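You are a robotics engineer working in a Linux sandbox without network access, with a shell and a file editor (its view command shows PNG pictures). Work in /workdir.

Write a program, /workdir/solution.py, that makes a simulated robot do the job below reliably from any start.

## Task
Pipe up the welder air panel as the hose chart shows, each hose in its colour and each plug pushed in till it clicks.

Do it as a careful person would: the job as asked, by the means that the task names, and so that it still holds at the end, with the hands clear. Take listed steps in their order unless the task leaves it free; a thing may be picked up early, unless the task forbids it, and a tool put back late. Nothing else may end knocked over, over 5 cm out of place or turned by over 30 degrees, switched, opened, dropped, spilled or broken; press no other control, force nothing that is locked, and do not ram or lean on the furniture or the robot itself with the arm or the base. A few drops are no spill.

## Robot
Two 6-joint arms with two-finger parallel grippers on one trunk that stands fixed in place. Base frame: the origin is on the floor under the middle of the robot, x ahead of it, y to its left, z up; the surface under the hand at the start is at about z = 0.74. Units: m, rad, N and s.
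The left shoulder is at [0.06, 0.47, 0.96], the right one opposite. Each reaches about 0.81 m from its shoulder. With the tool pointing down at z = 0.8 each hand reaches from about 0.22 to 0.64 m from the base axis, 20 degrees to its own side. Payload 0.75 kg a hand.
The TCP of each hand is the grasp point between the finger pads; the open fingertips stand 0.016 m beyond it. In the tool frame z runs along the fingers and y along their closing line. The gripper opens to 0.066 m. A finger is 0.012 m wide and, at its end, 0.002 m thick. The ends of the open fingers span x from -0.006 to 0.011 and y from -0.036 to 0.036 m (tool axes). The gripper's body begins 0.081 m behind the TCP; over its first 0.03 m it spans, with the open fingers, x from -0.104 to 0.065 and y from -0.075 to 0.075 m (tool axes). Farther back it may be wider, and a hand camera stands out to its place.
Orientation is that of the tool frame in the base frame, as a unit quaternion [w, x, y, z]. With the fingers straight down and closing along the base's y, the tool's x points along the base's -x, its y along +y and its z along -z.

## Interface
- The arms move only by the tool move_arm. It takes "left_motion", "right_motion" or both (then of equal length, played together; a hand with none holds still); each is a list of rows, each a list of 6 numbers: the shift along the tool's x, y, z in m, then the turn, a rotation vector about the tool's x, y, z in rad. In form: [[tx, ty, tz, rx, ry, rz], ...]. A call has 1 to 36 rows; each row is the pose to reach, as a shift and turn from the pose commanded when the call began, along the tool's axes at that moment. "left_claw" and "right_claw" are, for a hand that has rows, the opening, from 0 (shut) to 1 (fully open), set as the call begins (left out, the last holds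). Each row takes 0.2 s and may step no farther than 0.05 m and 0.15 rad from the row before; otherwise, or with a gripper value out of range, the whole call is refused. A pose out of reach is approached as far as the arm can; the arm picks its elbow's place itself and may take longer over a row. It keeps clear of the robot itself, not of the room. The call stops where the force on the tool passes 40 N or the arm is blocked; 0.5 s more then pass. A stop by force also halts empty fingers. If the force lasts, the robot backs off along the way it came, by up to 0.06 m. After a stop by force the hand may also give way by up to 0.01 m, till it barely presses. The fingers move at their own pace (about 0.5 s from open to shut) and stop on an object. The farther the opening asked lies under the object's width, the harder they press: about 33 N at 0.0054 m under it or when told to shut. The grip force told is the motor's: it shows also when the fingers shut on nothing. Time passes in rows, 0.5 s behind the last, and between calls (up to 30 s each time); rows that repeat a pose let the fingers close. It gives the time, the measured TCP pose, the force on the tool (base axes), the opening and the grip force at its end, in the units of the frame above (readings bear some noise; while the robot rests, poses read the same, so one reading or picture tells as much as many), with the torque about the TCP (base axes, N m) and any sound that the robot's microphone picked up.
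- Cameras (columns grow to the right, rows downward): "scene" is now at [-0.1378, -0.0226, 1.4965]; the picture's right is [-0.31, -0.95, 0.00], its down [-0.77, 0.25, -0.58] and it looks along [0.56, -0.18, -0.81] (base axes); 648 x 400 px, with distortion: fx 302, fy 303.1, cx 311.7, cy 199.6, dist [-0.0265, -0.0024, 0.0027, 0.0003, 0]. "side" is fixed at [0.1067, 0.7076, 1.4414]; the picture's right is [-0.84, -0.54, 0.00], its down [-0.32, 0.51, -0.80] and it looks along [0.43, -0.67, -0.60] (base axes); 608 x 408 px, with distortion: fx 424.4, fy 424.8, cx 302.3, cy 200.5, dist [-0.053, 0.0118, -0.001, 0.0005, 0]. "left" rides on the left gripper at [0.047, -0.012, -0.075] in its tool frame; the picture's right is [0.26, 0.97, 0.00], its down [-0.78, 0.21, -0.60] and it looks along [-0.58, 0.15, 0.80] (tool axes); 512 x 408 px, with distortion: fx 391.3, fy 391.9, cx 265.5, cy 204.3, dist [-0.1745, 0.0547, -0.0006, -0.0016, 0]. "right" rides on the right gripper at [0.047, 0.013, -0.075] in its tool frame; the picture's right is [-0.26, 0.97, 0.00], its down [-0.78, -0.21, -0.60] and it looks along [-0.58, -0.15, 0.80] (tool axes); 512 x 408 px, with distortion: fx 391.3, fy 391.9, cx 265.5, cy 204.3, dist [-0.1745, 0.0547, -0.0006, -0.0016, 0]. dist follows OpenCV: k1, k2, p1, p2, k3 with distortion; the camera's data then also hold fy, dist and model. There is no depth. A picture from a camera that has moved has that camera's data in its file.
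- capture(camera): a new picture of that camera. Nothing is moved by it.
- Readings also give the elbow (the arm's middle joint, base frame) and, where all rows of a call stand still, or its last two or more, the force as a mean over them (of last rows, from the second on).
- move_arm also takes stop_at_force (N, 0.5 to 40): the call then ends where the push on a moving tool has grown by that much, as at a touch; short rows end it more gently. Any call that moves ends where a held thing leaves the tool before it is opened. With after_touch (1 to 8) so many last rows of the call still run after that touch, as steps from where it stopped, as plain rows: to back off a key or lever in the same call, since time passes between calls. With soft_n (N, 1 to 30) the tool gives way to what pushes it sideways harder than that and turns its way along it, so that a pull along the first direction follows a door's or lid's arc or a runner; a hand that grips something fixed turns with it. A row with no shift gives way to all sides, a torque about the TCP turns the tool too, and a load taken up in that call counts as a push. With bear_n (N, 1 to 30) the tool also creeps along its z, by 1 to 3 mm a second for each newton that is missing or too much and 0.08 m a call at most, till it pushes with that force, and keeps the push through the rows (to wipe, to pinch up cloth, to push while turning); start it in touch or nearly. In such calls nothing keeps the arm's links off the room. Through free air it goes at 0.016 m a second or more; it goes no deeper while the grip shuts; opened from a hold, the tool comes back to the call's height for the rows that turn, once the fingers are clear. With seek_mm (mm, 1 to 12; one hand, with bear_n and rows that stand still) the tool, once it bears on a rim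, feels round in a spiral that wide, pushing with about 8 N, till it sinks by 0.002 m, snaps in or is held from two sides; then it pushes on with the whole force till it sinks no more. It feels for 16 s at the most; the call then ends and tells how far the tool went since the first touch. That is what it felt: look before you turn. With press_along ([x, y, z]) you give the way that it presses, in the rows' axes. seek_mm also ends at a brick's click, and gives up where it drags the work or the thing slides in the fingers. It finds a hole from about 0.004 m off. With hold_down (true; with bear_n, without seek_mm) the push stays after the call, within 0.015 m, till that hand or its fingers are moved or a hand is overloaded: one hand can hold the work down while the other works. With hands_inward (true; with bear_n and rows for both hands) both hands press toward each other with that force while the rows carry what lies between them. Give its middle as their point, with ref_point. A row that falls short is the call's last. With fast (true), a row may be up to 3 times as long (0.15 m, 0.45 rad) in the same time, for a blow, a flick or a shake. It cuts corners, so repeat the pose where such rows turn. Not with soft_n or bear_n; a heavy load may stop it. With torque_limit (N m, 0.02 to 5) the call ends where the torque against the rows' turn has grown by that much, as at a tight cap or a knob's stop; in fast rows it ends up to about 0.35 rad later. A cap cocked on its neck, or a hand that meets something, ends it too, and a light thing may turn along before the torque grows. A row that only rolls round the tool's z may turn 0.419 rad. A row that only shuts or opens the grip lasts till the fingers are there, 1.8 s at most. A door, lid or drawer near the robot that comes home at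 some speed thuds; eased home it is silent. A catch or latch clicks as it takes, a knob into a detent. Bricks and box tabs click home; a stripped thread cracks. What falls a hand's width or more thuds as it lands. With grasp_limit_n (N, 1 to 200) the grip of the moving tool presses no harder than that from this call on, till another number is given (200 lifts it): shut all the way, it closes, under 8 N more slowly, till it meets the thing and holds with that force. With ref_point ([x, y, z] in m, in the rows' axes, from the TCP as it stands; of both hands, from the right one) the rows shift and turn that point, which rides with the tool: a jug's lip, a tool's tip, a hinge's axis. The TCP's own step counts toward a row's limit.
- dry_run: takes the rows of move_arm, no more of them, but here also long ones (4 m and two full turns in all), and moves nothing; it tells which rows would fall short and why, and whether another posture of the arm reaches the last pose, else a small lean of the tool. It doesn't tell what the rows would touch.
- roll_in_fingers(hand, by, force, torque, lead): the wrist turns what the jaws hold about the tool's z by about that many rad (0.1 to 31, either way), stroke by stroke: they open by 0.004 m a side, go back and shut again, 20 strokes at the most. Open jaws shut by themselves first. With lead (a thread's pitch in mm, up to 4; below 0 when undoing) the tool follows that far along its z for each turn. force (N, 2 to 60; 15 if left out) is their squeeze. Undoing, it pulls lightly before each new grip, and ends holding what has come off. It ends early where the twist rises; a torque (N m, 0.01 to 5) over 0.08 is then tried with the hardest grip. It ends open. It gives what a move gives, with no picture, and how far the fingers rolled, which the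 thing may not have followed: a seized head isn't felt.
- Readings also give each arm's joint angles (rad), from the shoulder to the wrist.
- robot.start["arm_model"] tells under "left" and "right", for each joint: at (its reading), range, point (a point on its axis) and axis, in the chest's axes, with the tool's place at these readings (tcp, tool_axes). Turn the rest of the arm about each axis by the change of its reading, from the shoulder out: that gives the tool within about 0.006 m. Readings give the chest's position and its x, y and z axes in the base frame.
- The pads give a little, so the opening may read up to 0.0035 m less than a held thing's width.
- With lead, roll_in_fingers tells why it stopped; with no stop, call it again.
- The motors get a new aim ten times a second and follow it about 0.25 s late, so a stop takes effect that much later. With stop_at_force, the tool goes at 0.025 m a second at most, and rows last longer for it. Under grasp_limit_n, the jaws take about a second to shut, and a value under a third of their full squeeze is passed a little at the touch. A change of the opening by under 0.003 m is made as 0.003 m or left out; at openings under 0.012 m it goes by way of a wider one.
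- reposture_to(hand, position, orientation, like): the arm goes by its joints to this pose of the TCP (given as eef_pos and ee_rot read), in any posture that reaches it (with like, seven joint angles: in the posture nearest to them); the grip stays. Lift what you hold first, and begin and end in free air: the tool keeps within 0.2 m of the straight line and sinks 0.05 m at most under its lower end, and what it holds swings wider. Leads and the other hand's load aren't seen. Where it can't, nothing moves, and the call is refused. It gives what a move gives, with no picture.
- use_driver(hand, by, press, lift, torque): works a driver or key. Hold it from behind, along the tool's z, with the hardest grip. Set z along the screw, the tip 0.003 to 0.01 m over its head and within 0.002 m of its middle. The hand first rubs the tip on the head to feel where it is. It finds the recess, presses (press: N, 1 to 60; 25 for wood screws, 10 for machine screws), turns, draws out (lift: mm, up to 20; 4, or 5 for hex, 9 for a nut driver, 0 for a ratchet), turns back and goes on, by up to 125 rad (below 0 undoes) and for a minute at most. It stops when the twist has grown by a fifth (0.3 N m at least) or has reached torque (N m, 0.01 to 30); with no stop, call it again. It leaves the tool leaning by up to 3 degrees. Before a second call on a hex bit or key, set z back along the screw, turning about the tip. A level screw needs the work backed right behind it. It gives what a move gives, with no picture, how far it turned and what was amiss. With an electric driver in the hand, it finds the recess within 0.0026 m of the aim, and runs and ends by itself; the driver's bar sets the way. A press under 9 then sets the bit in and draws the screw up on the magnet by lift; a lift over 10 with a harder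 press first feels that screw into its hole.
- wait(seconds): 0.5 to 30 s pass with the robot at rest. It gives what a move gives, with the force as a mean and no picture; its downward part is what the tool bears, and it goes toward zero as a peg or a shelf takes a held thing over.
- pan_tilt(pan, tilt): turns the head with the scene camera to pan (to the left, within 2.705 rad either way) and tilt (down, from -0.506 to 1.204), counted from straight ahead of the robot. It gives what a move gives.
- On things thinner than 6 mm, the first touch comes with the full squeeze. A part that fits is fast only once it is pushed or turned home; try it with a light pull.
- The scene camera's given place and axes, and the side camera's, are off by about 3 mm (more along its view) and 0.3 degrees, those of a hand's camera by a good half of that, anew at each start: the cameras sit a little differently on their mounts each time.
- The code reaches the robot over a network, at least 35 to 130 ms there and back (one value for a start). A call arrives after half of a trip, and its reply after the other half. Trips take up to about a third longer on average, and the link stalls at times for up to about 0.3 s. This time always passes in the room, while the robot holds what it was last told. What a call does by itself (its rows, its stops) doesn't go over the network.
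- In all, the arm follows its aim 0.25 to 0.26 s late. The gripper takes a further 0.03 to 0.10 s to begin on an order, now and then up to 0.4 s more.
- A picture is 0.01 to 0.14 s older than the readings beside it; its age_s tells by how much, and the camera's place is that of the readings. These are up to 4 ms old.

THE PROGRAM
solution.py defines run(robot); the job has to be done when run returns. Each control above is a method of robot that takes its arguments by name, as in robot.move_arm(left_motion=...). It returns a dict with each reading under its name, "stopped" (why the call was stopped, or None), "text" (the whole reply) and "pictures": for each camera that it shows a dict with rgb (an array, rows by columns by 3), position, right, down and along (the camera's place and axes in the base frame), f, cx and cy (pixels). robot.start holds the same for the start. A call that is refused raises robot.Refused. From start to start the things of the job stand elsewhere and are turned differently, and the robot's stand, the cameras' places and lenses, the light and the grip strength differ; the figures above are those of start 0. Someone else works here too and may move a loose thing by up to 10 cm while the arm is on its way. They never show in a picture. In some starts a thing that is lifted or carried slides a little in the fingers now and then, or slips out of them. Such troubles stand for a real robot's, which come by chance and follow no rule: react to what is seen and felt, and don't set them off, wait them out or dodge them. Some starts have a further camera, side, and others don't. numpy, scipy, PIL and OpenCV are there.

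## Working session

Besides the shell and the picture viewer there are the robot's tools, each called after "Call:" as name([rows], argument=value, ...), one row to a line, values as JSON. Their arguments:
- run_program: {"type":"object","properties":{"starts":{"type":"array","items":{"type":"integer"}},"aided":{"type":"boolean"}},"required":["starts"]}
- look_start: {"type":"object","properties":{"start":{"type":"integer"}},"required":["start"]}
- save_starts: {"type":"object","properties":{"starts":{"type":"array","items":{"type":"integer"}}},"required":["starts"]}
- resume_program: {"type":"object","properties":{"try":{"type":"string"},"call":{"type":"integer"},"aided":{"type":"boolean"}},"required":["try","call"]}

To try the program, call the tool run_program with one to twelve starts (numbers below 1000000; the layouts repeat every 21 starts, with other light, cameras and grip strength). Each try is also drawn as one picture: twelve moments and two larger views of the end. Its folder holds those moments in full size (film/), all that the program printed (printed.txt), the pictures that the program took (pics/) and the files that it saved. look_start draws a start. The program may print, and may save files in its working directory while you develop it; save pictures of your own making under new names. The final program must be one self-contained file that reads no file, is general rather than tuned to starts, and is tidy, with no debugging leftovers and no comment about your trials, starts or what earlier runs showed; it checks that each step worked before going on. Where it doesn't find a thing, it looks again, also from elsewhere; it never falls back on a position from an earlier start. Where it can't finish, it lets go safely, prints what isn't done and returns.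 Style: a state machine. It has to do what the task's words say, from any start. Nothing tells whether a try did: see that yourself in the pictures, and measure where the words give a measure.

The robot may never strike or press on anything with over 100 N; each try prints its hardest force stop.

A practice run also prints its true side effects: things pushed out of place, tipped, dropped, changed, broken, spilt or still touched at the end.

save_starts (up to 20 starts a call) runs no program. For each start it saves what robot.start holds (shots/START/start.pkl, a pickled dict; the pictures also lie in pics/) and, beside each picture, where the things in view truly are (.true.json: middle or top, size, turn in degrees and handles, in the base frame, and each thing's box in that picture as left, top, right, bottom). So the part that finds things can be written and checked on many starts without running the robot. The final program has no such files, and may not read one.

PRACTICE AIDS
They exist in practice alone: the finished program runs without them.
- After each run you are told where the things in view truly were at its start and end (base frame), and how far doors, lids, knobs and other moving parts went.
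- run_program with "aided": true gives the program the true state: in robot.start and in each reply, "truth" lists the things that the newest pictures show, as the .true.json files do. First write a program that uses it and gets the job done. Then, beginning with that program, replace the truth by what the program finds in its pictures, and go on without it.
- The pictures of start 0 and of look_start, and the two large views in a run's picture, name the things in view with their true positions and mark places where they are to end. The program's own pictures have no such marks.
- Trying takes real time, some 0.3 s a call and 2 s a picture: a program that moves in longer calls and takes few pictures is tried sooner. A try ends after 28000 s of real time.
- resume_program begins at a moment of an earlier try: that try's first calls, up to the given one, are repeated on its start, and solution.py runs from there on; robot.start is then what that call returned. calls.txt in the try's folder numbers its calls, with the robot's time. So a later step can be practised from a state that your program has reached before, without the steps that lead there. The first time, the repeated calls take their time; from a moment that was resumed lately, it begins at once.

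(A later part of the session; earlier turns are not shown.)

View /workdir/pics/end.png

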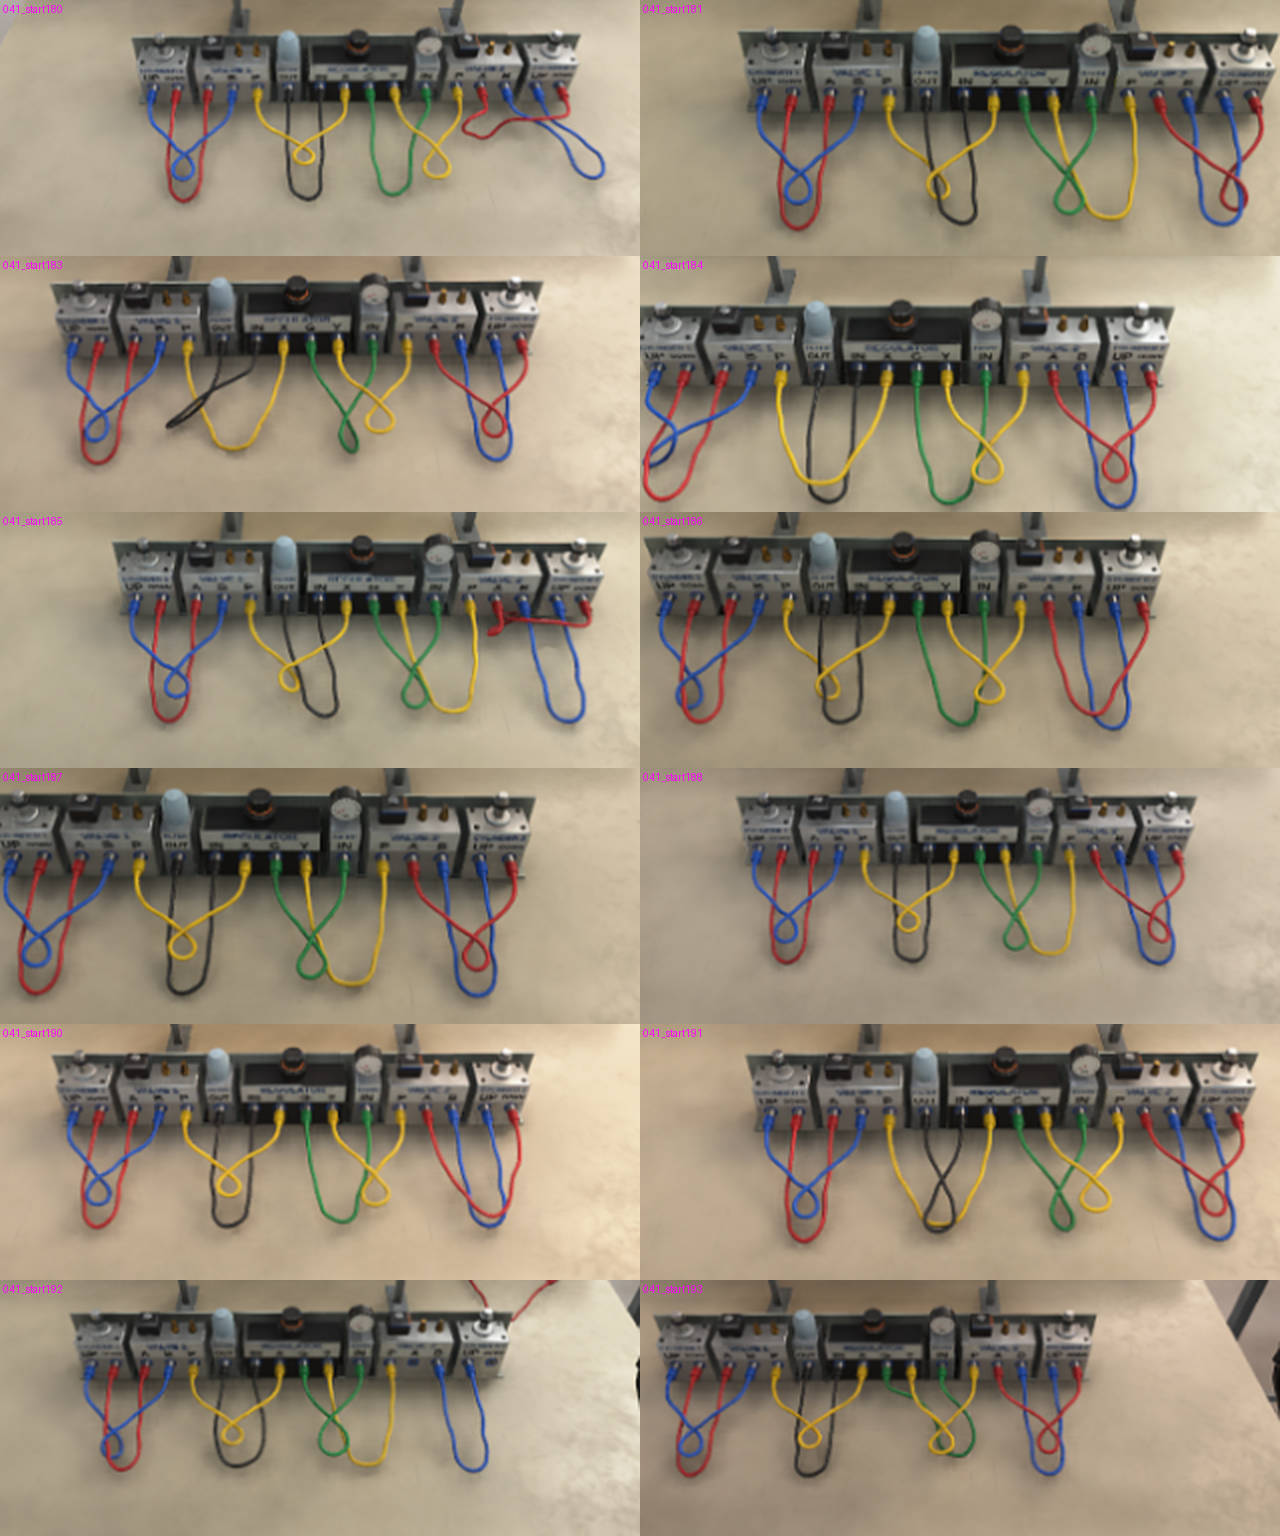

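```bash
cd /workdir; cat src/e_job.py
```

```text
# ---------------------------------------------------------------- the job

class State(enum.Enum):
    READ = enum.auto()
    SURVEY = enum.auto()
    CHOOSE = enum.auto()
    FIND = enum.auto()
    SEARCH = enum.auto()
    SEEK = enum.auto()
    PEER = enum.auto()
    PLAN = enum.auto()
    APPROACH = enum.auto()
    GRASP = enum.auto()
    CARRY = enum.auto()
    ALIGN = enum.auto()
    INSERT = enum.auto()
    PUSH = enum.auto()
    RELEASE = enum.auto()
    RECALL = enum.auto()
    UNPLUG = enum.auto()
    RELAY = enum.auto()
    DRAG = enum.auto()
    SET_DOWN = enum.auto()
    RECOVER = enum.auto()
    INSPECT = enum.auto()
    FINISH = enum.auto()
    DONE = enum.auto()


class Job:
    """The state machine: each state is a method that gives the next state."""

    MOST_TROUBLES = 150
    # Where the tip is aimed, as (left, up) from the hole's middle, after so many misses.
    AIMS = MM * np.array([[0, 0], [0, 0], [0, 1.2], [0, -1.2]])
    # The forces of the pushes on a plug's latch, with the first hold and with later ones, and of the pulls on it.
    PUSHES, PULLS = ((24, 32, 41, 50, 58), (32, 45, 58, 64)), (14, 22, 30, 38, 46, 54)
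    # Where else a plug is sought, at first and when it is lost, as shifts from where it was thought to be.
    BESIDE = np.array([(-0.03, 0.05, 0), (-0.03, -0.05, 0)])
    AROUND = np.array([(-0.13, 0, 0), (-0.11, 0.14, 0), (-0.11, -0.14, 0), (0.02, 0.16, 0), (0.02, -0.16, 0),
                       (-0.06, 0.28, 0), (-0.06, -0.28, 0)])

    def __init__(self, robot):
        self.robot = robot
        self.arms = [Arm(robot, hand) for hand in HANDS]
        self.calibration = self.arm = self.end = self.step = self.way = self.lead = self.haul = None
        self.ends, self.views, self.crossings, self.entered = [], [], [], set()
        self.roll, self.misses = 0.0, 0
        self.chance = np.random.default_rng(0)

    def run(self):
        state, troubles = State.READ, 0
        while state is not State.DONE:
            try:
                state = getattr(self, state.name.lower())()
            except (Trouble, self.robot.Refused) as trouble:
                print(f"{state.name.lower()}, {self.end or 'panel'}: {trouble}")
                troubles += 1
                if state is State.FINISH:
                    state = State.DONE
                elif state is State.READ or troubles > self.MOST_TROUBLES:
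                    state = State.FINISH
                else:
                    state = State.CHOOSE if state is State.RECOVER else State.RECOVER

    # ---- what is known

    @property
    def panel(self):
        return self.calibration.panel

    @property
    def carried(self):
        return self.arm.held.moved(self.arm.tool)

    def seated_plugs(self):
        return [self.panel.seated(end.colour, end.port) for end in self.ends if end.seated]

    def obstacles(self):
        """The panel and the plugs that the hand has to keep clear of while it works on the present end."""
        rows = [panel_balls(self.panel)] + [plug_balls(plug, True) for plug in self.seated_plugs()]
        return np.vstack(rows + [plug_balls(end.plug, False) for end in self.ends
                                 if not (end.seated or end.lost or end is self.end)])

    def others(self):
        """One end of each hose but the present one."""
        return [end for end in self.ends if end.port < end.partner.port and self.end not in (end, end.partner)]

    def strands(self):
        """The hoses around the present plug, as obstacles: those from the ports, and loose ones of other colours."""
        plug, middle = self.end.plug, self.end.plug.at(-0.04)
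        colours = {end.colour for end in self.others() if not (end.seated and end.partner.seated)
                   and gaps(middle[None], [course(end.plug, end.partner.plug)])[0] < 0.15}
        rows = [hovering_balls(trace_hose(self.views, seated, 0.17)) for seated in self.seated_plugs()
                if abs((seated.seam - middle) @ self.panel.left) < 0.19]
        return np.vstack(rows + [balls(find_strands(self.views, self.panel, plug.seam, colours - {plug.colour}), 0.0, 0.2)])

    def strays(self):
        """Where the last picture shows the present hose to the panel's sides, well away from all others."""
        courses = [course(end.plug, end.partner.plug) for end in self.others()]
        spots = find_stray(self.views[-1], self.end.colour, self.panel) if self.views else np.empty((0, 4))
        return spots[cdist(spots[:, :2], np.vstack(courses)[:, :2]).min(1) > 0.06]

    def look(self):
        self.views = self.views[-5:] + [self.arm.look(self.seated_plugs())]
        return self.views[-1]

    def note(self, view, colours=COLOURS):
        """Matches the plugs in a picture to the ends that are not yet seated."""
        panel = self.panel
        for colour in colours:
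            ends = []
            for end in (end for end in self.ends if end.colour == colour and not end.seated):
                empty = port_empty(view, panel, end.port)
                plug = find_in_port(view, colour, panel, end.port) if end.port in self.entered and not empty else None
                if plug is not None:
                    end.see(plug)
                    end.tried, end.seated = True, end.clicked and panel.depth(plug, end.port) > SEATED_DEPTH - 1.8 * MM
                elif empty or not end.tried or end.looks > 2:
                    if empty:
                        end.tried, end.clicked, end.recalled, end.pushes = False, False, False, 0
                    ends.append(end)
            plugs = find_plugs(view, colour, panel, [end.plug for end in ends if end.fresh]) if ends else []
            if plugs:
                gains = np.array([[end.claim(plug, view) for end in ends] for plug in plugs]).clip(0)
                for row, column in zip(*linear_sum_assignment(gains, maximize=True)):
                    if gains[row, column] > 0:
                        ends[column].see(plugs[row])

    def confirm(self, view):
        """Whether a picture shows the present plug's outline where it was; a deep shadow can hide its colour."""
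        plug = refit(view, self.end.plug, fit_edges)
        if plug.score > 0.55:
            self.end.see(plug)
        return self.end.plug is plug

    def scan(self):
        """Looks at the bench, and notes the plugs and which hoses lie across which."""
        view = self.look()
        self.note(view)
        for *pair, point in find_crossings(view, self.panel):
            if all(known != pair or np.linalg.norm(point - spot) > CROSSING_SIZE for *known, spot in self.crossings):
                self.crossings.append((*pair, point))

    def stir(self):
        """Forgets what may change once the present hose is touched."""
        end = self.end
        hose = [course(end.plug, end.partner.plug)]
        self.crossings = [(*pair, point) for *pair, point in self.crossings
                          if end.colour not in pair or gaps(point[None], hose)[0] > 0.06]
        for each in self.ends:
            each.fresh, each.looks = False, 0
        self.views, end.clicked, end.stirred, end.partner.stirred = [], False, True, True

    def pick(self, grasps):
        """Settles on the best of these grasps; after setbacks it shuns what was tried, and leaves more to chance."""
        costs = [grasp.cost + (grasp.arm is not self.arm) + 7 * self.end.repeats(grasp) for grasp in grasps]
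        self.way = grasps[np.argmin(costs + min(self.end.snags, 4) * self.chance.random(len(grasps)))]
        return self.way

    def pinching(self):
        """Whether the fingers have closed on a hose along with the plug."""
        return GRIP_PLAY < self.arm.gap - GRIP_GAP < 2 * HOSE_RADIUS + GRIP_PLAY

    def tip_error(self):
        """Where the held plug's tip is from its port, as (inward, left, up)."""
        panel = self.panel
        return panel.local(self.carried.at(TIP)) - panel.local(panel.ports[self.end.port])

    def glide(self, depth):
        """Where the tip should be from its port at this depth.

        It comes in on a slope, from above and from the robot's middle, so that no joint has to turn back.
        """
        slope = 0.22 * max(-depth - 3 * MM, 0)
        return np.append(depth, self.AIMS[self.misses] + [-self.arm.side * slope, slope])

    def glide_pose(self, depth):
        tool = port_pose(self.panel, self.end.port, self.arm.held, 0, self.roll)
        return shifted(tool, self.panel.frame[:3, :3] @ self.glide(depth))

    def drawn_back(self):
        """The tool's pose with the held plug just off the bench and clear of the plugs in the ports."""
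        tip = self.carried.at(TIP)
        back = max(self.panel.local(tip)[0] + 0.045, 0)
        return shifted(self.arm.tool, max(REST_Z + 5 * MM - tip[2], 0) * UP - back * self.panel.inward)

    def check_hold(self):
        """Looks at the held plug and its port, and makes sure that the plug can be set in as it is held."""
        if abs(self.arm.gap - GRIP_GAP) > 2 * MM:
            raise Trouble("the plug has slipped from the fingers")
        self.look()
        held = self.arm.held
        along, _, rise = (held.at(GRIP_STATION) - GRIP) @ held.axes()
        pitch = np.arctan2(held.axis[2], -held.axis[0]) - self.way.tilt
        if held.score < 0.42 or rise < -4.5 * MM or abs(along) > 15 * MM or abs(pitch) > 0.35:
            raise Trouble("the plug sits badly in the fingers")

    # ---- moves

    def reach(self, goal, branch=1, opening=None):
        """Takes the empty hand to a pose high over the hoses; from beside the panel it first comes straight back."""
        if self.arm.astray:
            self.arm.jump(self.arm.joints)
        ahead = self.panel.local(self.arm.tool[:3, 3])[0]
        if ahead > 0:
            self.arm.move([shifted(self.arm.tool, -(ahead + 0.05) * self.panel.inward)])
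        if self.arm.branch != branch:
            self.arm.jump(self.arm.solve(goal, branch))
        self.arm.travel([goal], opening=opening)

    def use(self, arm):
        """Makes this the working arm, with the other one out of its way."""
        if self.arm not in (None, arm):
            self.reach(park_pose(self.arm))
        self.arm = arm

    def overlook(self, point, distance, arms, yaw=0.0):
        """Brings the camera of one of these arms over a point; tells whether one gets there."""
        options = [(*view_pose(arm, point, distance, yaw), arm) for arm in arms]
        cost, goal, arm = min(options, key=lambda option: option[0] + 3 * (option[2] is not self.arm))
        if cost < np.inf:
            self.use(arm)
            self.reach(goal, opening=FULL_OPENING)
        return cost < np.inf

    def glance(self, point):
        """Looks at a point of the bench for the present end, each time from another side."""
        end, point = self.end, np.append(np.clip(point[0], 0.33, self.panel.middle[0] - 0.03), point[1:])
        yaw = (0, 0.5, -0.5)[end.looks % 3] + self.chance.uniform(-0.2, 0.2) * bool(end.snags)
        end.looks += 1
        if self.overlook(point, 0.27, self.arms, yaw):
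            self.scan()

    def hunt(self, points, clearness):
        """Glances at these points until the plug shows so clearly, or its hose beside the panel; gives the state for that."""
        end = self.end
        for point in points:
            self.glance(point)
            if end.seated or end.fresh and end.plug.score > clearness:
                return State.CHOOSE
            if not end.partner.seated and np.any(self.panel.local(self.strays()[:, :3])[:, 0] > 0.02):
                return State.SEEK
        return None

    def creep(self, depth):
        """Takes the held plug's tip a short step along its glide, making up for most of its error."""
        error = self.tip_error()
        shift = self.panel.frame[:3, :3] @ (self.glide(depth) - error + 0.25 * (error - self.glide(error[0])))
        if self.arm.slide(shifted(self.arm.tool, shift), self.arm.lead)["stopped"]:
            raise Trouble("the plug was stopped on its way to the port")

    def press(self, origin, depth, force, pulse=False):
        """Aims the held plug this far along the port's axis from origin, and with this force beyond that."""
        arm, inward = self.arm, self.panel.inward
        arm.slide(shifted(origin, depth * inward), self.lead + arm.give(force * inward, arm.held.at(TIP)), pulse)
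        if not arm.clicked and self.tip_error()[0] > SEATED_DEPTH + 7 * MM:
            raise Trouble("the plug gives way in the fingers")

    def mouth_pose(self):
        """The tool's pose, as it is turned now, with the held plug's tip in the port's mouth."""
        return shifted(self.arm.tool, self.panel.frame[:3, :3] @ (self.glide(0) - self.tip_error()))

    def let_go(self):
        """Opens the fingers, and draws the hand out along them and up. A plug that has clicked is seated."""
        arm, end = self.arm, self.end
        arm.grip(max(GRIP_OPENING - 3 * MM, arm.gap + 4 * MM))
        if arm.clicked and arm.held is not None:
            end.seated, end.clicked, end.plug = True, True, self.panel.seated(end.colour, end.port)
        arm.held = None
        if arm.astray:
            arm.jump(arm.joints)
        clear = backed(arm.tool, np.clip((CARRY_Z - arm.tool[2, 3]) / -arm.tool[2, 2], 0.01, 0.08))
        arm.travel([clear, raised(arm, clear, max(0.88, clear[2, 3]), arm.branch)], step=0.022)

    # ---- states

    def read(self):
        """Finds the panel and reads the chart with the head's camera."""
        for arm in self.arms:
            arm.jump(arm.solve(park_pose(arm), 1))
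        for pan, tilt in ((0.0, 0.78), (-0.1, 0.68), (0.1, 0.6), (0.0, 0.86)):
            self.robot.pan_tilt(pan=pan, tilt=tilt)
            view = View(self.robot.capture(camera="scene")["pictures"]["scene"])
            panel = find_panel(view)
            chart = None if panel is None else read_chart(view, Panel(*panel))
            if chart:
                break
        else:
            raise Trouble("the panel or its chart was not found")
        self.calibration = Calibration(panel)
        for arm in self.arms:
            arm.calibration = self.calibration
        for colour, ports in chart:
            first, second = (End(colour, port, self.panel) for port in ports)
            first.partner, second.partner = second, first
            self.ends += [first, second]
        return State.SURVEY

    def survey(self):
        """Looks over the hoses and the ports with both hands."""
        for arm, sideways in itertools.product(self.arms[::-1], (0.36, 0.2, 0.05)):
            if self.overlook(place(self.panel.frame, (-0.12, arm.side * sideways, -PORT_HEIGHT)), 0.3, [arm]):
                self.scan()
        self.views = []
        return State.CHOOSE

    def choose(self):
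        """Picks the next end: that of a hose that is begun or was just laid anew, else the first of the best plan."""
        ends = [end for end in self.ends if end.waiting]
        begun = [end for end in ends if end.tried or end.laid or not end.partner.waiting]
< truncated lines 312-324 >
...      return State.PLAN if self.end.fresh and self.end.looks else State.FIND

    def find(self):
        """Looks for the plug where it is thought to be."""
        end, spot = self.end, self.end.expected.at(-0.04)
        end.fresh = False
        return self.hunt([spot], 0.68) or self.hunt(spot + self.BESIDE, 0.62) or State.SEARCH

    def search(self):
        """Looks for a lost plug where the head's camera shows its colour, then farther and farther around."""
        end, around = self.end, self.end.expected.at(-0.04) + self.AROUND
        end.lost = True
        self.reach(park_pose(self.arm))
        view = View(self.robot.capture(camera="scene")["pictures"]["scene"])
        taken = [course(other.plug, other.partner.plug) for other in self.others() if other.colour == end.colour]
        spots = spot_hose(view, end.colour, self.panel, np.reshape(taken, (-1, 3)))
        return self.hunt([*spots, *around], 0.62) or (State.RECALL if end.partner.seated else State.SEEK)

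    def seek(self):
        """Looks to the panel's sides for a hose that has rolled there, and picks a way to fetch it."""
        end, panel, self.step = self.end, self.panel, None
        end.laid, end.lost = False, True
        arms = self.arms if panel.local(end.expected.seam)[1] > 0 else self.arms[::-1]
        for arm, ahead in itertools.product(arms, (-0.12, 0.05)):
            point = place(panel.frame, (ahead, arm.side * 0.53, -PORT_HEIGHT))
            if not self.overlook(point, 0.3, [arm], self.chance.uniform(-0.3, 0.3)):
                continue
            self.scan()
            if end.fresh:
                return State.CHOOSE
            spots = self.strays()
            if len(spots) and self.pick(plan_fetches(arm, end.colour, spots, panel, self.obstacles())).cost < 30:
                ahead, sideways, _ = panel.local(spots[:, :3]).T
                self.haul = np.maximum([ahead.min() + 0.24, 0.58 - np.abs(sideways).max()], 0) * [-1, arm.side]
                return State.APPROACH
        end.tangled = True
        end.setbacks += PATIENCE // 6 * end.partner.lost
        raise Trouble("the plug was not found")

    def peer(self):
        """Takes a further look at a plug that is hard to get at, to see how the hoses around it run."""
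        end, before = self.end, self.end.plug
        self.glance(before.at(-0.06))
        if end.plug.score < before.score:
            end.plug = before
        return State.CHOOSE if end.seated else State.PLAN

    def plan(self):
        """Picks the way to take the plug, or its hose if that is to be laid elsewhere."""
        end, step, obstacles = self.end, self.step, np.vstack([self.obstacles(), self.strands()])
        if step is None or step.port is not None:
            grasps = plan_grasps(self.arms, end.plug, self.panel, end.port, obstacles, end.restless)
        else:
            grasps = plan_leashes(step.arm, end.plug, trace_hose(self.views, end.plug, 0.11), obstacles)
        way = self.pick(grasps)
        if way.cost > 9 and end.looks < 2:
            return State.PEER
        if end.partner.seated and not end.tried and way.cost > 13 + 4 * (end.restarts - end.snags):
            return State.RECALL
        if way.cost == np.inf or not end.partner.seated and way.cost > 15 + 3 * end.setbacks:
            raise Trouble("there is no room for the fingers")
        return State.APPROACH

    def approach(self):
        """Brings the hand close and measures the plug from there."""
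        end, way = self.end, self.way
        self.use(way.arm)
        arm, near = way.arm, backed(way.pose(), 0.04)
        high = raised(arm, backed(near, 0.03), near[2, 3] + 0.075, way.branch)
        if arm.astray or arm.branch != way.branch or np.linalg.norm((arm.tool - near)[:2, 3]) > 0.15:
            self.reach(raised(arm, high, high[2, 3] + 0.03, way.branch), way.branch)
        arm.travel([high, backed(near, 0.02), near], opening=way.opening + 12 * MM * (not way.leash))
        before, view = end.plug, self.look()
        self.note(view, [end.colour])
        if end.seated:
            return State.RELEASE
        gone = end.plug is before and not (way.leash or end.tried or self.confirm(view))
        shift = np.inf if gone else np.linalg.norm(end.plug.seam - before.seam)
        if shift > (25 if end.restless else 8) * MM or end.plug.axis @ before.axis < 0.97:
            end.restless, end.fresh = end.partner.seated, shift < 25 * MM
            end.set_back()
            arm.travel([high])
            return State.CHOOSE
        self.way = way._replace(target=centred(view, way.target, (6 if self.step else 20) * MM) if way.leash else end.plug)
        return State.GRASP

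    def grasp(self):
        """Goes down along the fingers and closes them on the plug's sleeve, or on its hose.

        A plug in a port that cannot be had without the hose that is wound around it is drawn out together with that.
        """
        arm, end, way, goal = self.arm, self.end, self.way, self.way.pose()
        self.stir()
        arm.clicked = False
        end.attempts.append(way.target.at(GRIP_STATION))
        coming, touching = way.way_in()
        arm.travel(coming, step=0.016, opening=way.opening)
        arm.feel(touching)
        if (goal - arm.tool)[:3, 3] @ goal[:3, 2] > 7 * MM:
            raise Trouble("the fingers were held up")
        arm.grip(0)
        wound = end.tried and end.snags > 3 and self.pinching()
        if not (MM < arm.gap < 7.5 * MM if way.leash else wound or abs(arm.gap - GRIP_GAP) < GRIP_PLAY):
            raise Trouble(f"the fingers closed to {arm.gap / MM:.1f} mm")
        held = way.target.moved(np.linalg.inv(goal if way.on_bench else arm.tool))
        axis = unit(held.axis * [1, 0, 1])
        arm.held = Plug(held.colour, held.at(GRIP_STATION) * [1, 0, 1] + (way.leash - GRIP_STATION) * axis, axis)
        self.roll, self.misses = way.roll, 0
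        if way.leash:
            return State.RELAY if self.step else State.DRAG
        if end.recalled or wound:
            return State.UNPLUG
        depth = self.panel.depth(way.target, end.port)
        if depth > 6 * MM:
            arm.move([shifted(arm.tool, 1.5 * MM * self.panel.inward)])
            return State.INSERT
        return State.ALIGN if depth > 0 else State.CARRY

    def carry(self):
        """Draws the plug clear, lifts it over the hoses and brings it in front of its port."""
        arm, end, panel = self.arm, self.end, self.panel
        cost, self.roll = plan_insertion(arm, arm.branch, arm.held, panel, end.port, self.obstacles())
        if cost > 12 + 3 * end.setbacks:
            return State.SET_DOWN
        clear, ready = self.drawn_back(), self.glide_pose(-0.028)
        over = shifted(ready, (CARRY_Z - panel.middle[2]) * UP - 0.012 * panel.inward)
        if self.step is not None:
            end.partner.plug = self.step.landing
        arm.travel([clear, shifted(clear, (CARRY_Z - place(clear, arm.held.seam)[2]) * UP), over, ready], step=0.024)
        self.check_hold()
        return State.ALIGN

    def align(self):
        """Runs the plug's tip up to the hole, steered by a picture that shows both."""
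        self.arm.travel([self.glide_pose(-0.032), self.glide_pose(-0.018)], step=0.012)
        for depth in (-13, -9):
            self.creep(depth * MM)
        self.check_hold()
        for depth in (-6, -3.5, -1):
            self.creep(depth * MM)
        return State.INSERT

    def insert(self):
        """Feels the tip into the hole, in short steps and with little force."""
        self.entered.add(self.end.port)
        self.end.tried, self.lead = True, self.arm.lead
        origin, depth, force = self.mouth_pose(), self.tip_error()[0], 0
        while depth < 6.5 * MM and force <= (6 if depth < 3 * MM else 12):
            self.press(origin, depth + 3 * MM, force)
            before, depth = depth, self.tip_error()[0]
            force += 3 * (depth - before < 2 * MM)
        if self.arm.clicked:
            return State.RELEASE
        if depth >= 6.5 * MM:
            return State.PUSH
        if self.misses + 1 == len(self.AIMS):
            raise Trouble("the plug did not find its hole")
        self.misses += 1
        self.arm.move([self.arm.tool])
        return State.ALIGN

    def push(self):
        """Pushes the plug home, harder each time, until it clicks.

        One that gives no click is not latched, however deep it looks: it is taken anew, and in the end set in afresh.
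        """
        arm, end, origin = self.arm, self.end, self.mouth_pose()
        for force in self.PUSHES[end.pushes > 0]:
            self.press(origin, SEATED_DEPTH - 2 * MM, force, pulse=True)
            if arm.clicked:
                return State.RELEASE
        end.plug, end.pushes = self.panel.seated(end.colour, end.port), end.pushes + 1
        end.recalled = end.pushes % 3 == 0
        end.set_back()
        return State.RELEASE

    def release(self):
        """Stops pushing and lets go."""
        self.arm.move([self.arm.tool])
        self.let_go()
        return State.CHOOSE

    def recall(self):
        """Gives up a second plug that cannot be got at: the first is to come out, so that the hose is laid anew."""
        end, first = self.end, self.end.partner
        end.set_back()
        end.snags, end.restarts, end.restless = 0, end.restarts + 1, False
        if end.waiting and first.setbacks < PATIENCE // 2:
            end.tangled = True
            first.reopen(0)
            first.clicked, first.recalled = False, True
        return State.CHOOSE

    def unplug(self):
        """Pulls the plug straight out of its port, harder each time."""
        arm, end = self.arm, self.end
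        following = State.SET_DOWN if end.partner.tangled or self.pinching() else State.ALIGN
        arm.move([shifted(arm.tool, -1.5 * MM * self.panel.inward)])
        origin, self.lead, end.recalled = arm.tool, arm.lead, False
        for force in self.PULLS:
            self.press(origin, -4 * MM, -force)
            if self.tip_error()[0] < SEATED_DEPTH - 8 * MM:
                break
        else:
            raise Trouble("the plug does not come out")
        arm.travel([self.drawn_back()], step=0.012)
        return following

    def relay(self):
        """Lifts the hose clear of the bench and lays it down in its new lane."""
        arm, end, step = self.arm, self.end, self.step
        path = relay_path(arm, self.panel, step.goal, step.landing)
        for each in (end, end.partner):
            each.relays, each.snags, each.tangled = each.relays + 1, 0, False
        arm.travel(path[:3], step=0.025)
        end.plug, end.partner.plug, end.laid, end.partner.laid = step.goal, step.landing, True, True
        arm.move(path[3:], step=0.02)
        self.let_go()
        self.step = None
        return State.FIND

    def drag(self):
        """Draws a stray hose outward, clear of the panel's end, and back to where its plugs can be taken."""
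        arm, end, panel = self.arm, self.end, self.panel
        back, outward = self.haul[:, None] * [panel.inward, panel.left]
        goal, lifted = self.carried.moved(pose(position=back + outward)), shifted(arm.tool, 0.02 * UP)
        for each in (end, end.partner):
            each.plug, each.lost = lying(panel, end.colour, -0.1, arm.side * 0.48), True
        end.set_back()
        lowered = [holding(laying(arm, goal), goal, lift) for lift in (0.02, 3 * MM)]
        arm.move([lifted, shifted(lifted, outward), *lowered], step=0.02)
        self.let_go()
        return State.FIND

    def set_down(self):
        """Lays the held plug on the bench: on a free place if its hose was begun, else in the lane that it came from."""
        arm, end, panel = self.arm, self.end, self.panel
        end.set_back()
        if end.partner.seated or panel.depth(self.way.target, end.port) > 0:
            end.plug = plan_rest(arm, end, panel, self.arms, self.others(), self.obstacles(), self.chance)
        else:
            forward = max(-0.1 - panel.local(self.way.target.seam)[0], 0)
            end.plug = self.way.target.moved(pose(position=forward * panel.inward))
        clear, goal = self.drawn_back(), holding(arm.held, end.plug, 3 * MM)
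        if self.way.on_bench and arm.solve(goal, arm.branch) is None:
            goal = shifted(self.way.pose(), 3 * MM * UP)
            end.plug = arm.held.moved(goal)
        overhead = [shifted(tool, max(CARRY_Z - tool[2, 3], 0) * UP) for tool in (clear, goal)]
        arm.move([clear, *overhead, goal], step=0.02)
        end.tried = False
        self.let_go()
        return State.CHOOSE

    def recover(self):
        """After a setback: lays down what is still held, unless it sticks in its port, and clears the hand."""
        arm, end = self.arm, self.end
        if arm.held is not None and not arm.clicked:
            end.plug = self.carried
            if arm.gap > 2 * MM and not 4.5 * MM < self.panel.depth(end.plug, end.port) < SEATED_DEPTH + 8 * MM:
                with contextlib.suppress(Trouble, self.robot.Refused):
                    return self.set_down()
        if end is not None:
            end.set_back()
            end.fresh = False
        if arm.held is not None or arm.tool[2, 3] < 0.86:
            self.let_go()
        return State.CHOOSE

    def inspect(self):
        """Looks along the ports; where one is empty or its plug is not home, that end is taken up again."""
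        for ports in np.split(np.arange(len(self.panel.ports)), 4)[::self.arm.side]:
            doubts = [end for end in self.ends if end.seated and end.port in ports and end.doubts < 2]
            for yaw in (0, 0.3, -0.3):
                if doubts and self.overlook(np.mean([end.plug.seam for end in doubts], axis=0), 0.22, self.arms, yaw):
                    view = self.look()
                    view.open = view.bare
                    plugs = [find_in_port(view, end.colour, self.panel, end.port) for end in doubts]
                    doubts = [end for end, plug in zip(doubts, plugs)
                              if plug is None or self.panel.depth(plug, end.port) < SEATED_DEPTH - 2.6 * MM]
            for end in doubts:
                end.reopen(2)
                end.doubts += 1
                end.set_back()
        self.views = []
        return State.CHOOSE if any(end.waiting for end in self.ends) else State.FINISH

    def finish(self):
        """Tells what is left undone, and parks the hand."""
        for end in self.ends:
            if not end.seated:
                print(f"Not done: the {end} is not plugged in.")
        if not self.ends:
            print("Not done: no hose is plugged in.")
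        if self.arm is not None:
            if self.arm.tool[2, 3] < 0.86 or self.arm.held is not None:
                self.let_go()
            self.reach(park_pose(self.arm), opening=FULL_OPENING)
        return State.DONE


def run(robot):
    Job(robot).run()
```

```bash
cd /workdir; sed -n 305,328p src/e_job.py; cat src/c_arm.py
```

```text
        self.views = []
        return State.CHOOSE

    def choose(self):
        """Picks the next end: that of a hose that is begun or was just laid anew, else the first of the best plan."""
        ends = [end for end in self.ends if end.waiting]
        begun = [end for end in ends if end.tried or end.laid or not end.partner.waiting]
        self.end = self.step = None
        if max(arm.clock for arm in self.arms) > TIME_ALLOWED:
            return State.FINISH
        if not ends:
            return State.INSPECT
        if begun:
            self.end = min(begun, key=lambda end: not end.tried)
        else:
            self.step = Planner(self.ends, self.crossings, self.panel, self.arms).next_step()
            self.end = end = self.step.end
            if self.step.port == end.partner.port:
                end.port, end.partner.port = end.partner.port, end.port
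        return State.PLAN if self.end.fresh and self.end.looks else State.FIND

    def find(self):
        """Looks for the plug where it is thought to be."""
        end, spot = self.end, self.end.expected.at(-0.04)
# ---------------------------------------------------------------- the arms

class Chain:
    """The kinematics of one arm: swing, lift and elbow, then a wrist of twist, bend and spin."""

    USED = [0, 1, 3, 4, 5, 6]

    def __init__(self, model, chest, side):
        points = np.vstack([model["point"], model["tcp"]])[[1, 3, 5, 7]] + chest
        self.signs = np.array([-side, 1, 1, -side, 1, -side])
        self.low, self.high = np.array(model["range"])[self.USED].T
        self.shoulder = points[0]
        self.upper, self.fore, self.hand = np.linalg.norm(np.diff(points, axis=0), axis=1)
        upper = (points[1] - points[0]) @ turn(UP * self.signs[0] * model["at"][0])
        self.crank = np.arctan2(upper[0], upper[2]) - model["at"][1]

    def forward(self, joints):
        swing, lift, elbow, twist, bend, spin = joints * self.signs
        base = turn(UP * swing)
        upper, fore = base @ turn(LEFT * (lift + self.crank)), base @ turn(LEFT * (lift + elbow))
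        axes = fore @ turn(UP * twist) @ turn(LEFT * bend) @ turn(UP * spin)
        return pose(axes, self.shoulder + self.upper * upper[:, 2] + self.fore * fore[:, 2] + self.hand * axes[:, 2])

    def inverse(self, tool, branch):
        """The joint angles for a tool pose with the wrist bent to this side (1 or -1), or None."""
        wrist = tool[:3, 3] - self.hand * tool[:3, 2] - self.shoulder
        span = np.linalg.norm(wrist)
        if not 0.05 < span < self.upper + self.fore:
            return None
        swing, slope = np.arctan2(wrist[1], wrist[0]), np.arccos(wrist[2] / span)
        excess = (self.upper ** 2 - self.fore ** 2) / span
        lift = slope - np.arccos((span + excess) / (2 * self.upper)) - self.crank
        pitch = slope + np.arccos((span - excess) / (2 * self.fore))
        rest = (turn(UP * swing) @ turn(LEFT * pitch)).T @ tool[:3, :3]
        twist = np.arctan2(branch * rest[1, 2], branch * rest[0, 2])
        spin = np.arctan2(branch * rest[2, 1], -branch * rest[2, 0])
        bend = branch * np.arccos(np.clip(rest[2, 2], -1, 1))
        return self.signs * [swing, lift, pitch - lift, twist, bend, spin]


class Calibration:
    """A Kalman filter over the panel's place and, per arm, its joints' errors and its camera's seat.

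    A joint's error is a lasting zero and a play that changes as the arm moves.
    """

    PANEL = np.array([8 * MM, 7 * MM, 0.012, 0.5 * MM])
    ZEROS = np.array([0.025, 0.01, 0.01, 0.05, 0.04, 0.05])
    PLAY = np.array([0.0015, 0.0015, 0.0015, 0.003, 0.003, 0.003])
    SEAT = np.array([2 * MM] * 3 + [0.003] * 3)

    def __init__(self, panel):
        self.state = np.concatenate([panel, np.zeros(36)])
        self.spread = np.diag(np.concatenate([self.PANEL] + [self.ZEROS, self.PLAY, self.SEAT] * 2) ** 2)
        self.postures = dict.fromkeys(HANDS, np.zeros(6))

    @property
    def panel(self):
        return Panel(*self.state[:4])

    @staticmethod
    def slots(arm):
        return np.append(np.arange(4), 4 + 18 * HANDS.index(arm.hand) + np.arange(18))

    def errors(self, arm):
        return self.state[self.slots(arm)[4:16]].reshape(2, 6).sum(0)

    def frames(self, arm, values=None):
        """The true poses of the arm's tool and camera."""
        values = self.state[self.slots(arm)] if values is None else values
        tool = arm.chain.forward(arm.joints + values[4:10] + values[10:16])
        return tool, tool @ pose(turn(values[19:22]), values[16:19]) @ arm.mount

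    def fade(self, arm):
        """Forgets the play as far as the arm has moved since its last picture."""
        kept = 0.95 * np.exp(-np.linalg.norm(arm.joints - self.postures[arm.hand]) / 0.5)
        play = self.slots(arm)[10:16]
        self.postures[arm.hand] = arm.joints
        self.state[play] *= kept
        self.spread[play] *= kept
        self.spread[:, play] *= kept
        self.spread[play, play] += (1 - kept ** 2) * self.PLAY ** 2

    def learn(self, arm, view):
        """Learns from the rings in a hand picture; gives the ports whose rings it has used."""
        slots = self.slots(arm)
        prior, spread = self.state[slots], self.spread[np.ix_(slots, slots)]

        def expected(values):
            ports, camera = Panel(*values[:4]).ports, self.frames(arm, values)[1]
            distances = np.linalg.norm(ports - camera[:3, 3], axis=1)
            return np.column_stack([view.project(ports, camera), np.log(distances)]).ravel()

        def fit(rings):
            rows = np.concatenate([3 * port + np.arange(3) for port in rings])
            readings = np.concatenate([ring[0] for ring in rings.values()])
            noise, values = block_diag(*[ring[1] for ring in rings.values()]), prior
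            for _ in range(3):
                slopes = jacobian(expected, values)[rows]
                surprise = readings - expected(values)[rows] + slopes @ (values - prior)
                weight = np.linalg.inv(slopes @ spread @ slopes.T + noise)
                values = prior + spread @ slopes.T @ weight @ surprise
            return surprise @ weight @ surprise, slopes, weight, surprise

        panel = self.panel
        seen = [(spot[0], measure_ring(view, panel, place(panel.frame, np.append(0, spot))))
                for spot in spot_rings(view, panel)]
        seen = [(across, ring) for across, ring in seen if ring is not None]
        namings = set()
        for shift in np.arange(-0.05, 0.051, 0.004):
            misses = np.abs(np.array([across + shift for across, _ in seen])[:, None] - Panel.SIDEWAYS)
            namings.add(tuple((k, row.argmin()) for k, row in enumerate(misses) if row.min() < 0.012))
        fits = []
        for naming in namings - {()}:
            rings = {port: seen[k][1] for k, port in naming}
            cost, *rest = fit(rings)
            if cost < 25 + 8 * len(rings):
                fits.append((cost - 20 * len(rings), rings, rest))
        if not fits:
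            return []
        _, rings, (slopes, weight, surprise) = min(fits, key=lambda entry: entry[0])
        gain = self.spread[:, slots] @ slopes.T @ weight
        self.state = self.state + gain @ surprise
        self.spread = self.spread - gain @ slopes @ self.spread[slots]
        return sorted(rings)


class Arm:
    """One arm: what it reads, where it truly is, what it holds, and moves in true poses."""

    # How far each joint gives way to a torque, in rad per N m.
    GIVE = np.array([4.7, 3.6, 2.5, 16, 4.5, 30]) * 1e-3

    def __init__(self, robot, hand):
        self.robot, self.hand = robot, hand
        self.side = 1 if hand == "left" else -1
        self.chain = Chain(robot.start["arm_model"][hand], robot.start["chest position"], self.side)
        self.calibration = self.held = None
        self.clicked = False
        self.take(robot.start)
        self.aim, self.astray = self.read, True
        self.mount = np.linalg.inv(self.read) @ View(robot.start["pictures"][hand]).frame

    def take(self, reply):
        w, x, y, z = reply[self.hand + "_ee_rot"]
        self.branch = 1 if reply[self.hand + "_joint angles"][5] > 0 else -1
        self.read = pose(Rotation.from_quat([x, y, z, w]).as_matrix(), reply[self.hand + "_eef_pos"])
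        self.gap, self.clock = reply[self.hand + "_finger_gap"], reply["clock"]
        self.force = np.array(reply[self.hand + "_ft_force"])
        self.listen(reply)

    def listen(self, reply):
        """Notes whether a plug has clicked home, and has not popped out again."""
        heard = str(reply.get("heard"))
        self.clicked = (self.clicked or "snap" in heard or "click" in heard) and "pop" not in heard

    @property
    def joints(self):
        return self.chain.inverse(self.read, self.branch)

    @property
    def errors(self):
        return np.zeros(6) if self.calibration is None else self.calibration.errors(self)

    @property
    def tool(self):
        return self.chain.forward(self.joints + self.errors)

    def lags(self, joints):
        """How far friction and weight make each joint trail its aim when it rises and when it falls."""
        lever = self.chain.upper * np.sin(joints[1] + self.chain.crank)
        return 1e-3 * np.array([[4, 1 - 25 * lever, 0.5, 2, 5, 1.5], [-4, -24 - 95 * lever, -11.5, -2, -4, -1.5]])

    def give(self, force, point):
        """How far each joint gives way when this point of the tool presses with this force."""
        return self.GIVE * (force @ jacobian(lambda joints: place(self.chain.forward(joints), point), self.joints + self.errors))

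    def solve(self, goal, branch):
        """The joint readings at which the tool is truly at goal, or None if the arm works badly there."""
        joints = self.chain.inverse(goal, branch)
        if joints is None:
            return None
        joints = joints - self.errors
        inside = np.all((joints > self.chain.low + 0.04) & (joints < self.chain.high - 0.04))
        return joints if inside and joints[2] > 0.6 and branch * joints[4] > 0.2 and abs(joints[3]) < 2.5 else None

    def resting(self, joints):
        """The pose to command so that the arm comes to rest at these joint readings."""
        return self.chain.forward(joints + self.lags(joints).mean(0))

    def jump(self, joints):
        """Goes to a posture by the joints, after which the commanded pose is known exactly."""
        if joints is None:
            raise Trouble("the pose is out of reach")
        aim = self.resting(joints)
        x, y, z, w = Rotation.from_matrix(aim[:3, :3]).as_quat().tolist()
        reply = self.robot.reposture_to(hand=self.hand, position=aim[:3, 3].tolist(), orientation=[w, x, y, z],
                                        like=np.insert(joints, 2, 0).tolist())
        self.take(reply)
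        self.aim, self.astray = aim, False
        if reply["stopped"]:
            self.aim, self.astray = self.resting(self.joints), True
            raise Trouble("the arm was stopped: " + str(reply["stopped"]))

    def send(self, aims, opening=None):
        """Commands read poses, one a row."""
        steps = [np.linalg.inv(self.aim) @ aim for aim in aims]
        order = {self.hand + "_motion": [np.append(step[:3, 3], turn_vector(step[:3, :3])).tolist() for step in steps]}
        if opening is not None:
            order[self.hand + "_claw"] = float(np.clip(opening / FULL_OPENING, 0, 1))
        reply = self.robot.move_arm(**order)
        self.take(reply)
        self.aim = aims[-1]
        if "now the measured one" in reply["text"]:
            self.aim, self.astray = self.resting(self.joints), True
        return reply

    @property
    def lead(self):
        """How far each joint's aim is ahead of it now."""
        return self.chain.inverse(self.aim, self.branch) - self.joints

    def slide(self, goal, lead, pulse=False):
        """One short step to a true pose with this lead, which is exact while no joint turns back.

        A pulse stays there for a moment only and takes the step back.
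        """
        joints = self.chain.inverse(goal, self.branch)
        if joints is None:
            raise Trouble("the pose is out of reach")
        aim = self.chain.forward(joints - self.errors + lead)
        aims = [between(self.aim, aim, share) for share in shares(self.aim, aim, 0.04, 0.12)]
        return self.send(aims + [aim, aim] + aims[::-1] + [self.aim] if pulse else aims)

    def grip(self, opening):
        self.send([self.aim] * 2, opening)

    def path(self, goals, step):
        """Joint angles along straight lines through true poses; bad stretches are bridged by the joints."""
        stations, tool = [self.joints], self.tool
        for goal in goals:
            for share in shares(tool, goal, step, 0.12):
                joints = self.solve(between(tool, goal, share), self.branch)
                if joints is not None:
                    count = int(np.abs(joints - stations[-1]).max() / 0.2) + 1
                    stations += list(np.linspace(stations[-1], joints, count + 1)[1:])
            tool = goal
        if joints is None:
            raise Trouble("the pose is out of reach")
        return stations

    def move(self, goals, step=0.028, opening=None):
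        """Moves the tool through true poses, leading each joint by its lag."""
        stations = self.path(goals, step)
        way, aims = np.zeros(6), [self.aim]
        for before, joints in zip(stations, stations[1:]):
            way = np.where(np.abs(joints - before) > 7e-4, np.sign(joints - before), way)
            rising, falling = self.lags(joints)
            aim = self.chain.forward(joints + (rising * (1 + way) + falling * (1 - way)) / 2)
            aims += [between(aims[-1], aim, share) for share in shares(aims[-1], aim, 0.048, 0.145)]
        for first in range(1, len(aims), 36):
            reply = self.send(aims[first:first + 36], opening)
            if reply["stopped"]:
                break
        return reply

    def travel(self, goals, **options):
        """A move through free air, which has to arrive."""
        reply = self.move(goals, **options)
        if reply["stopped"]:
            raise Trouble("the move was stopped: " + str(reply["stopped"]))
        if np.linalg.norm((self.tool - goals[-1])[:3, 3]) > 0.02:
            self.astray = True
            raise Trouble("the hand did not arrive")

    def feel(self, goals):
        """Goes down through true poses in short steps, until the fingers stand on something."""
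        for goal in goals:
            before = self.aim
            self.slide(goal, self.lead)
            if self.force[2] > 9 or self.astray:
                break
        if self.force[2] > 9 and not self.astray:
            self.send([before])

    def look(self, hidden=()):
        """A picture from the hand's camera, placed where it truly is, with these plugs blanked out.

        It also measures how the held plug lies between the fingers.
        """
        reply = self.robot.capture(camera=self.hand)
        self.listen(reply)
        view = View(reply["pictures"][self.hand])
        self.read = view.frame @ np.linalg.inv(self.mount)
        self.calibration.fade(self)
        view.tool, view.frame = self.calibration.frames(self)
        for side in (-1, 1):
            view.hide(place(view.tool, (FINGER + [0, self.gap / 2, 0]) * [1, side, 1]), 4)
        held = [] if self.held is None else [fit_held(view, self.held).moved(view.tool)]
        view.bare = view.open.copy()
        for plug in held + list(hidden):
            for corners in plug.hulls():
                view.hide(corners, 1)
        before = view.frame
        view.rings = self.calibration.learn(self, view)
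        view.tool, view.frame = self.calibration.frames(self)
        for plug in held:
            self.held = plug.moved(np.linalg.inv(view.tool) @ view.frame @ np.linalg.inv(before))
        return view


def shares(first, second, step, angle):
    """Equal parts of the way between two poses, none longer than step or turning more than angle."""
    spin = np.linalg.norm(turn_vector(first[:3, :3].T @ second[:3, :3]))
    count = int(np.ceil(max(np.linalg.norm((second - first)[:3, 3]) / step, spin / angle, 1e-6)))
    return np.arange(1, count + 1) / count
```

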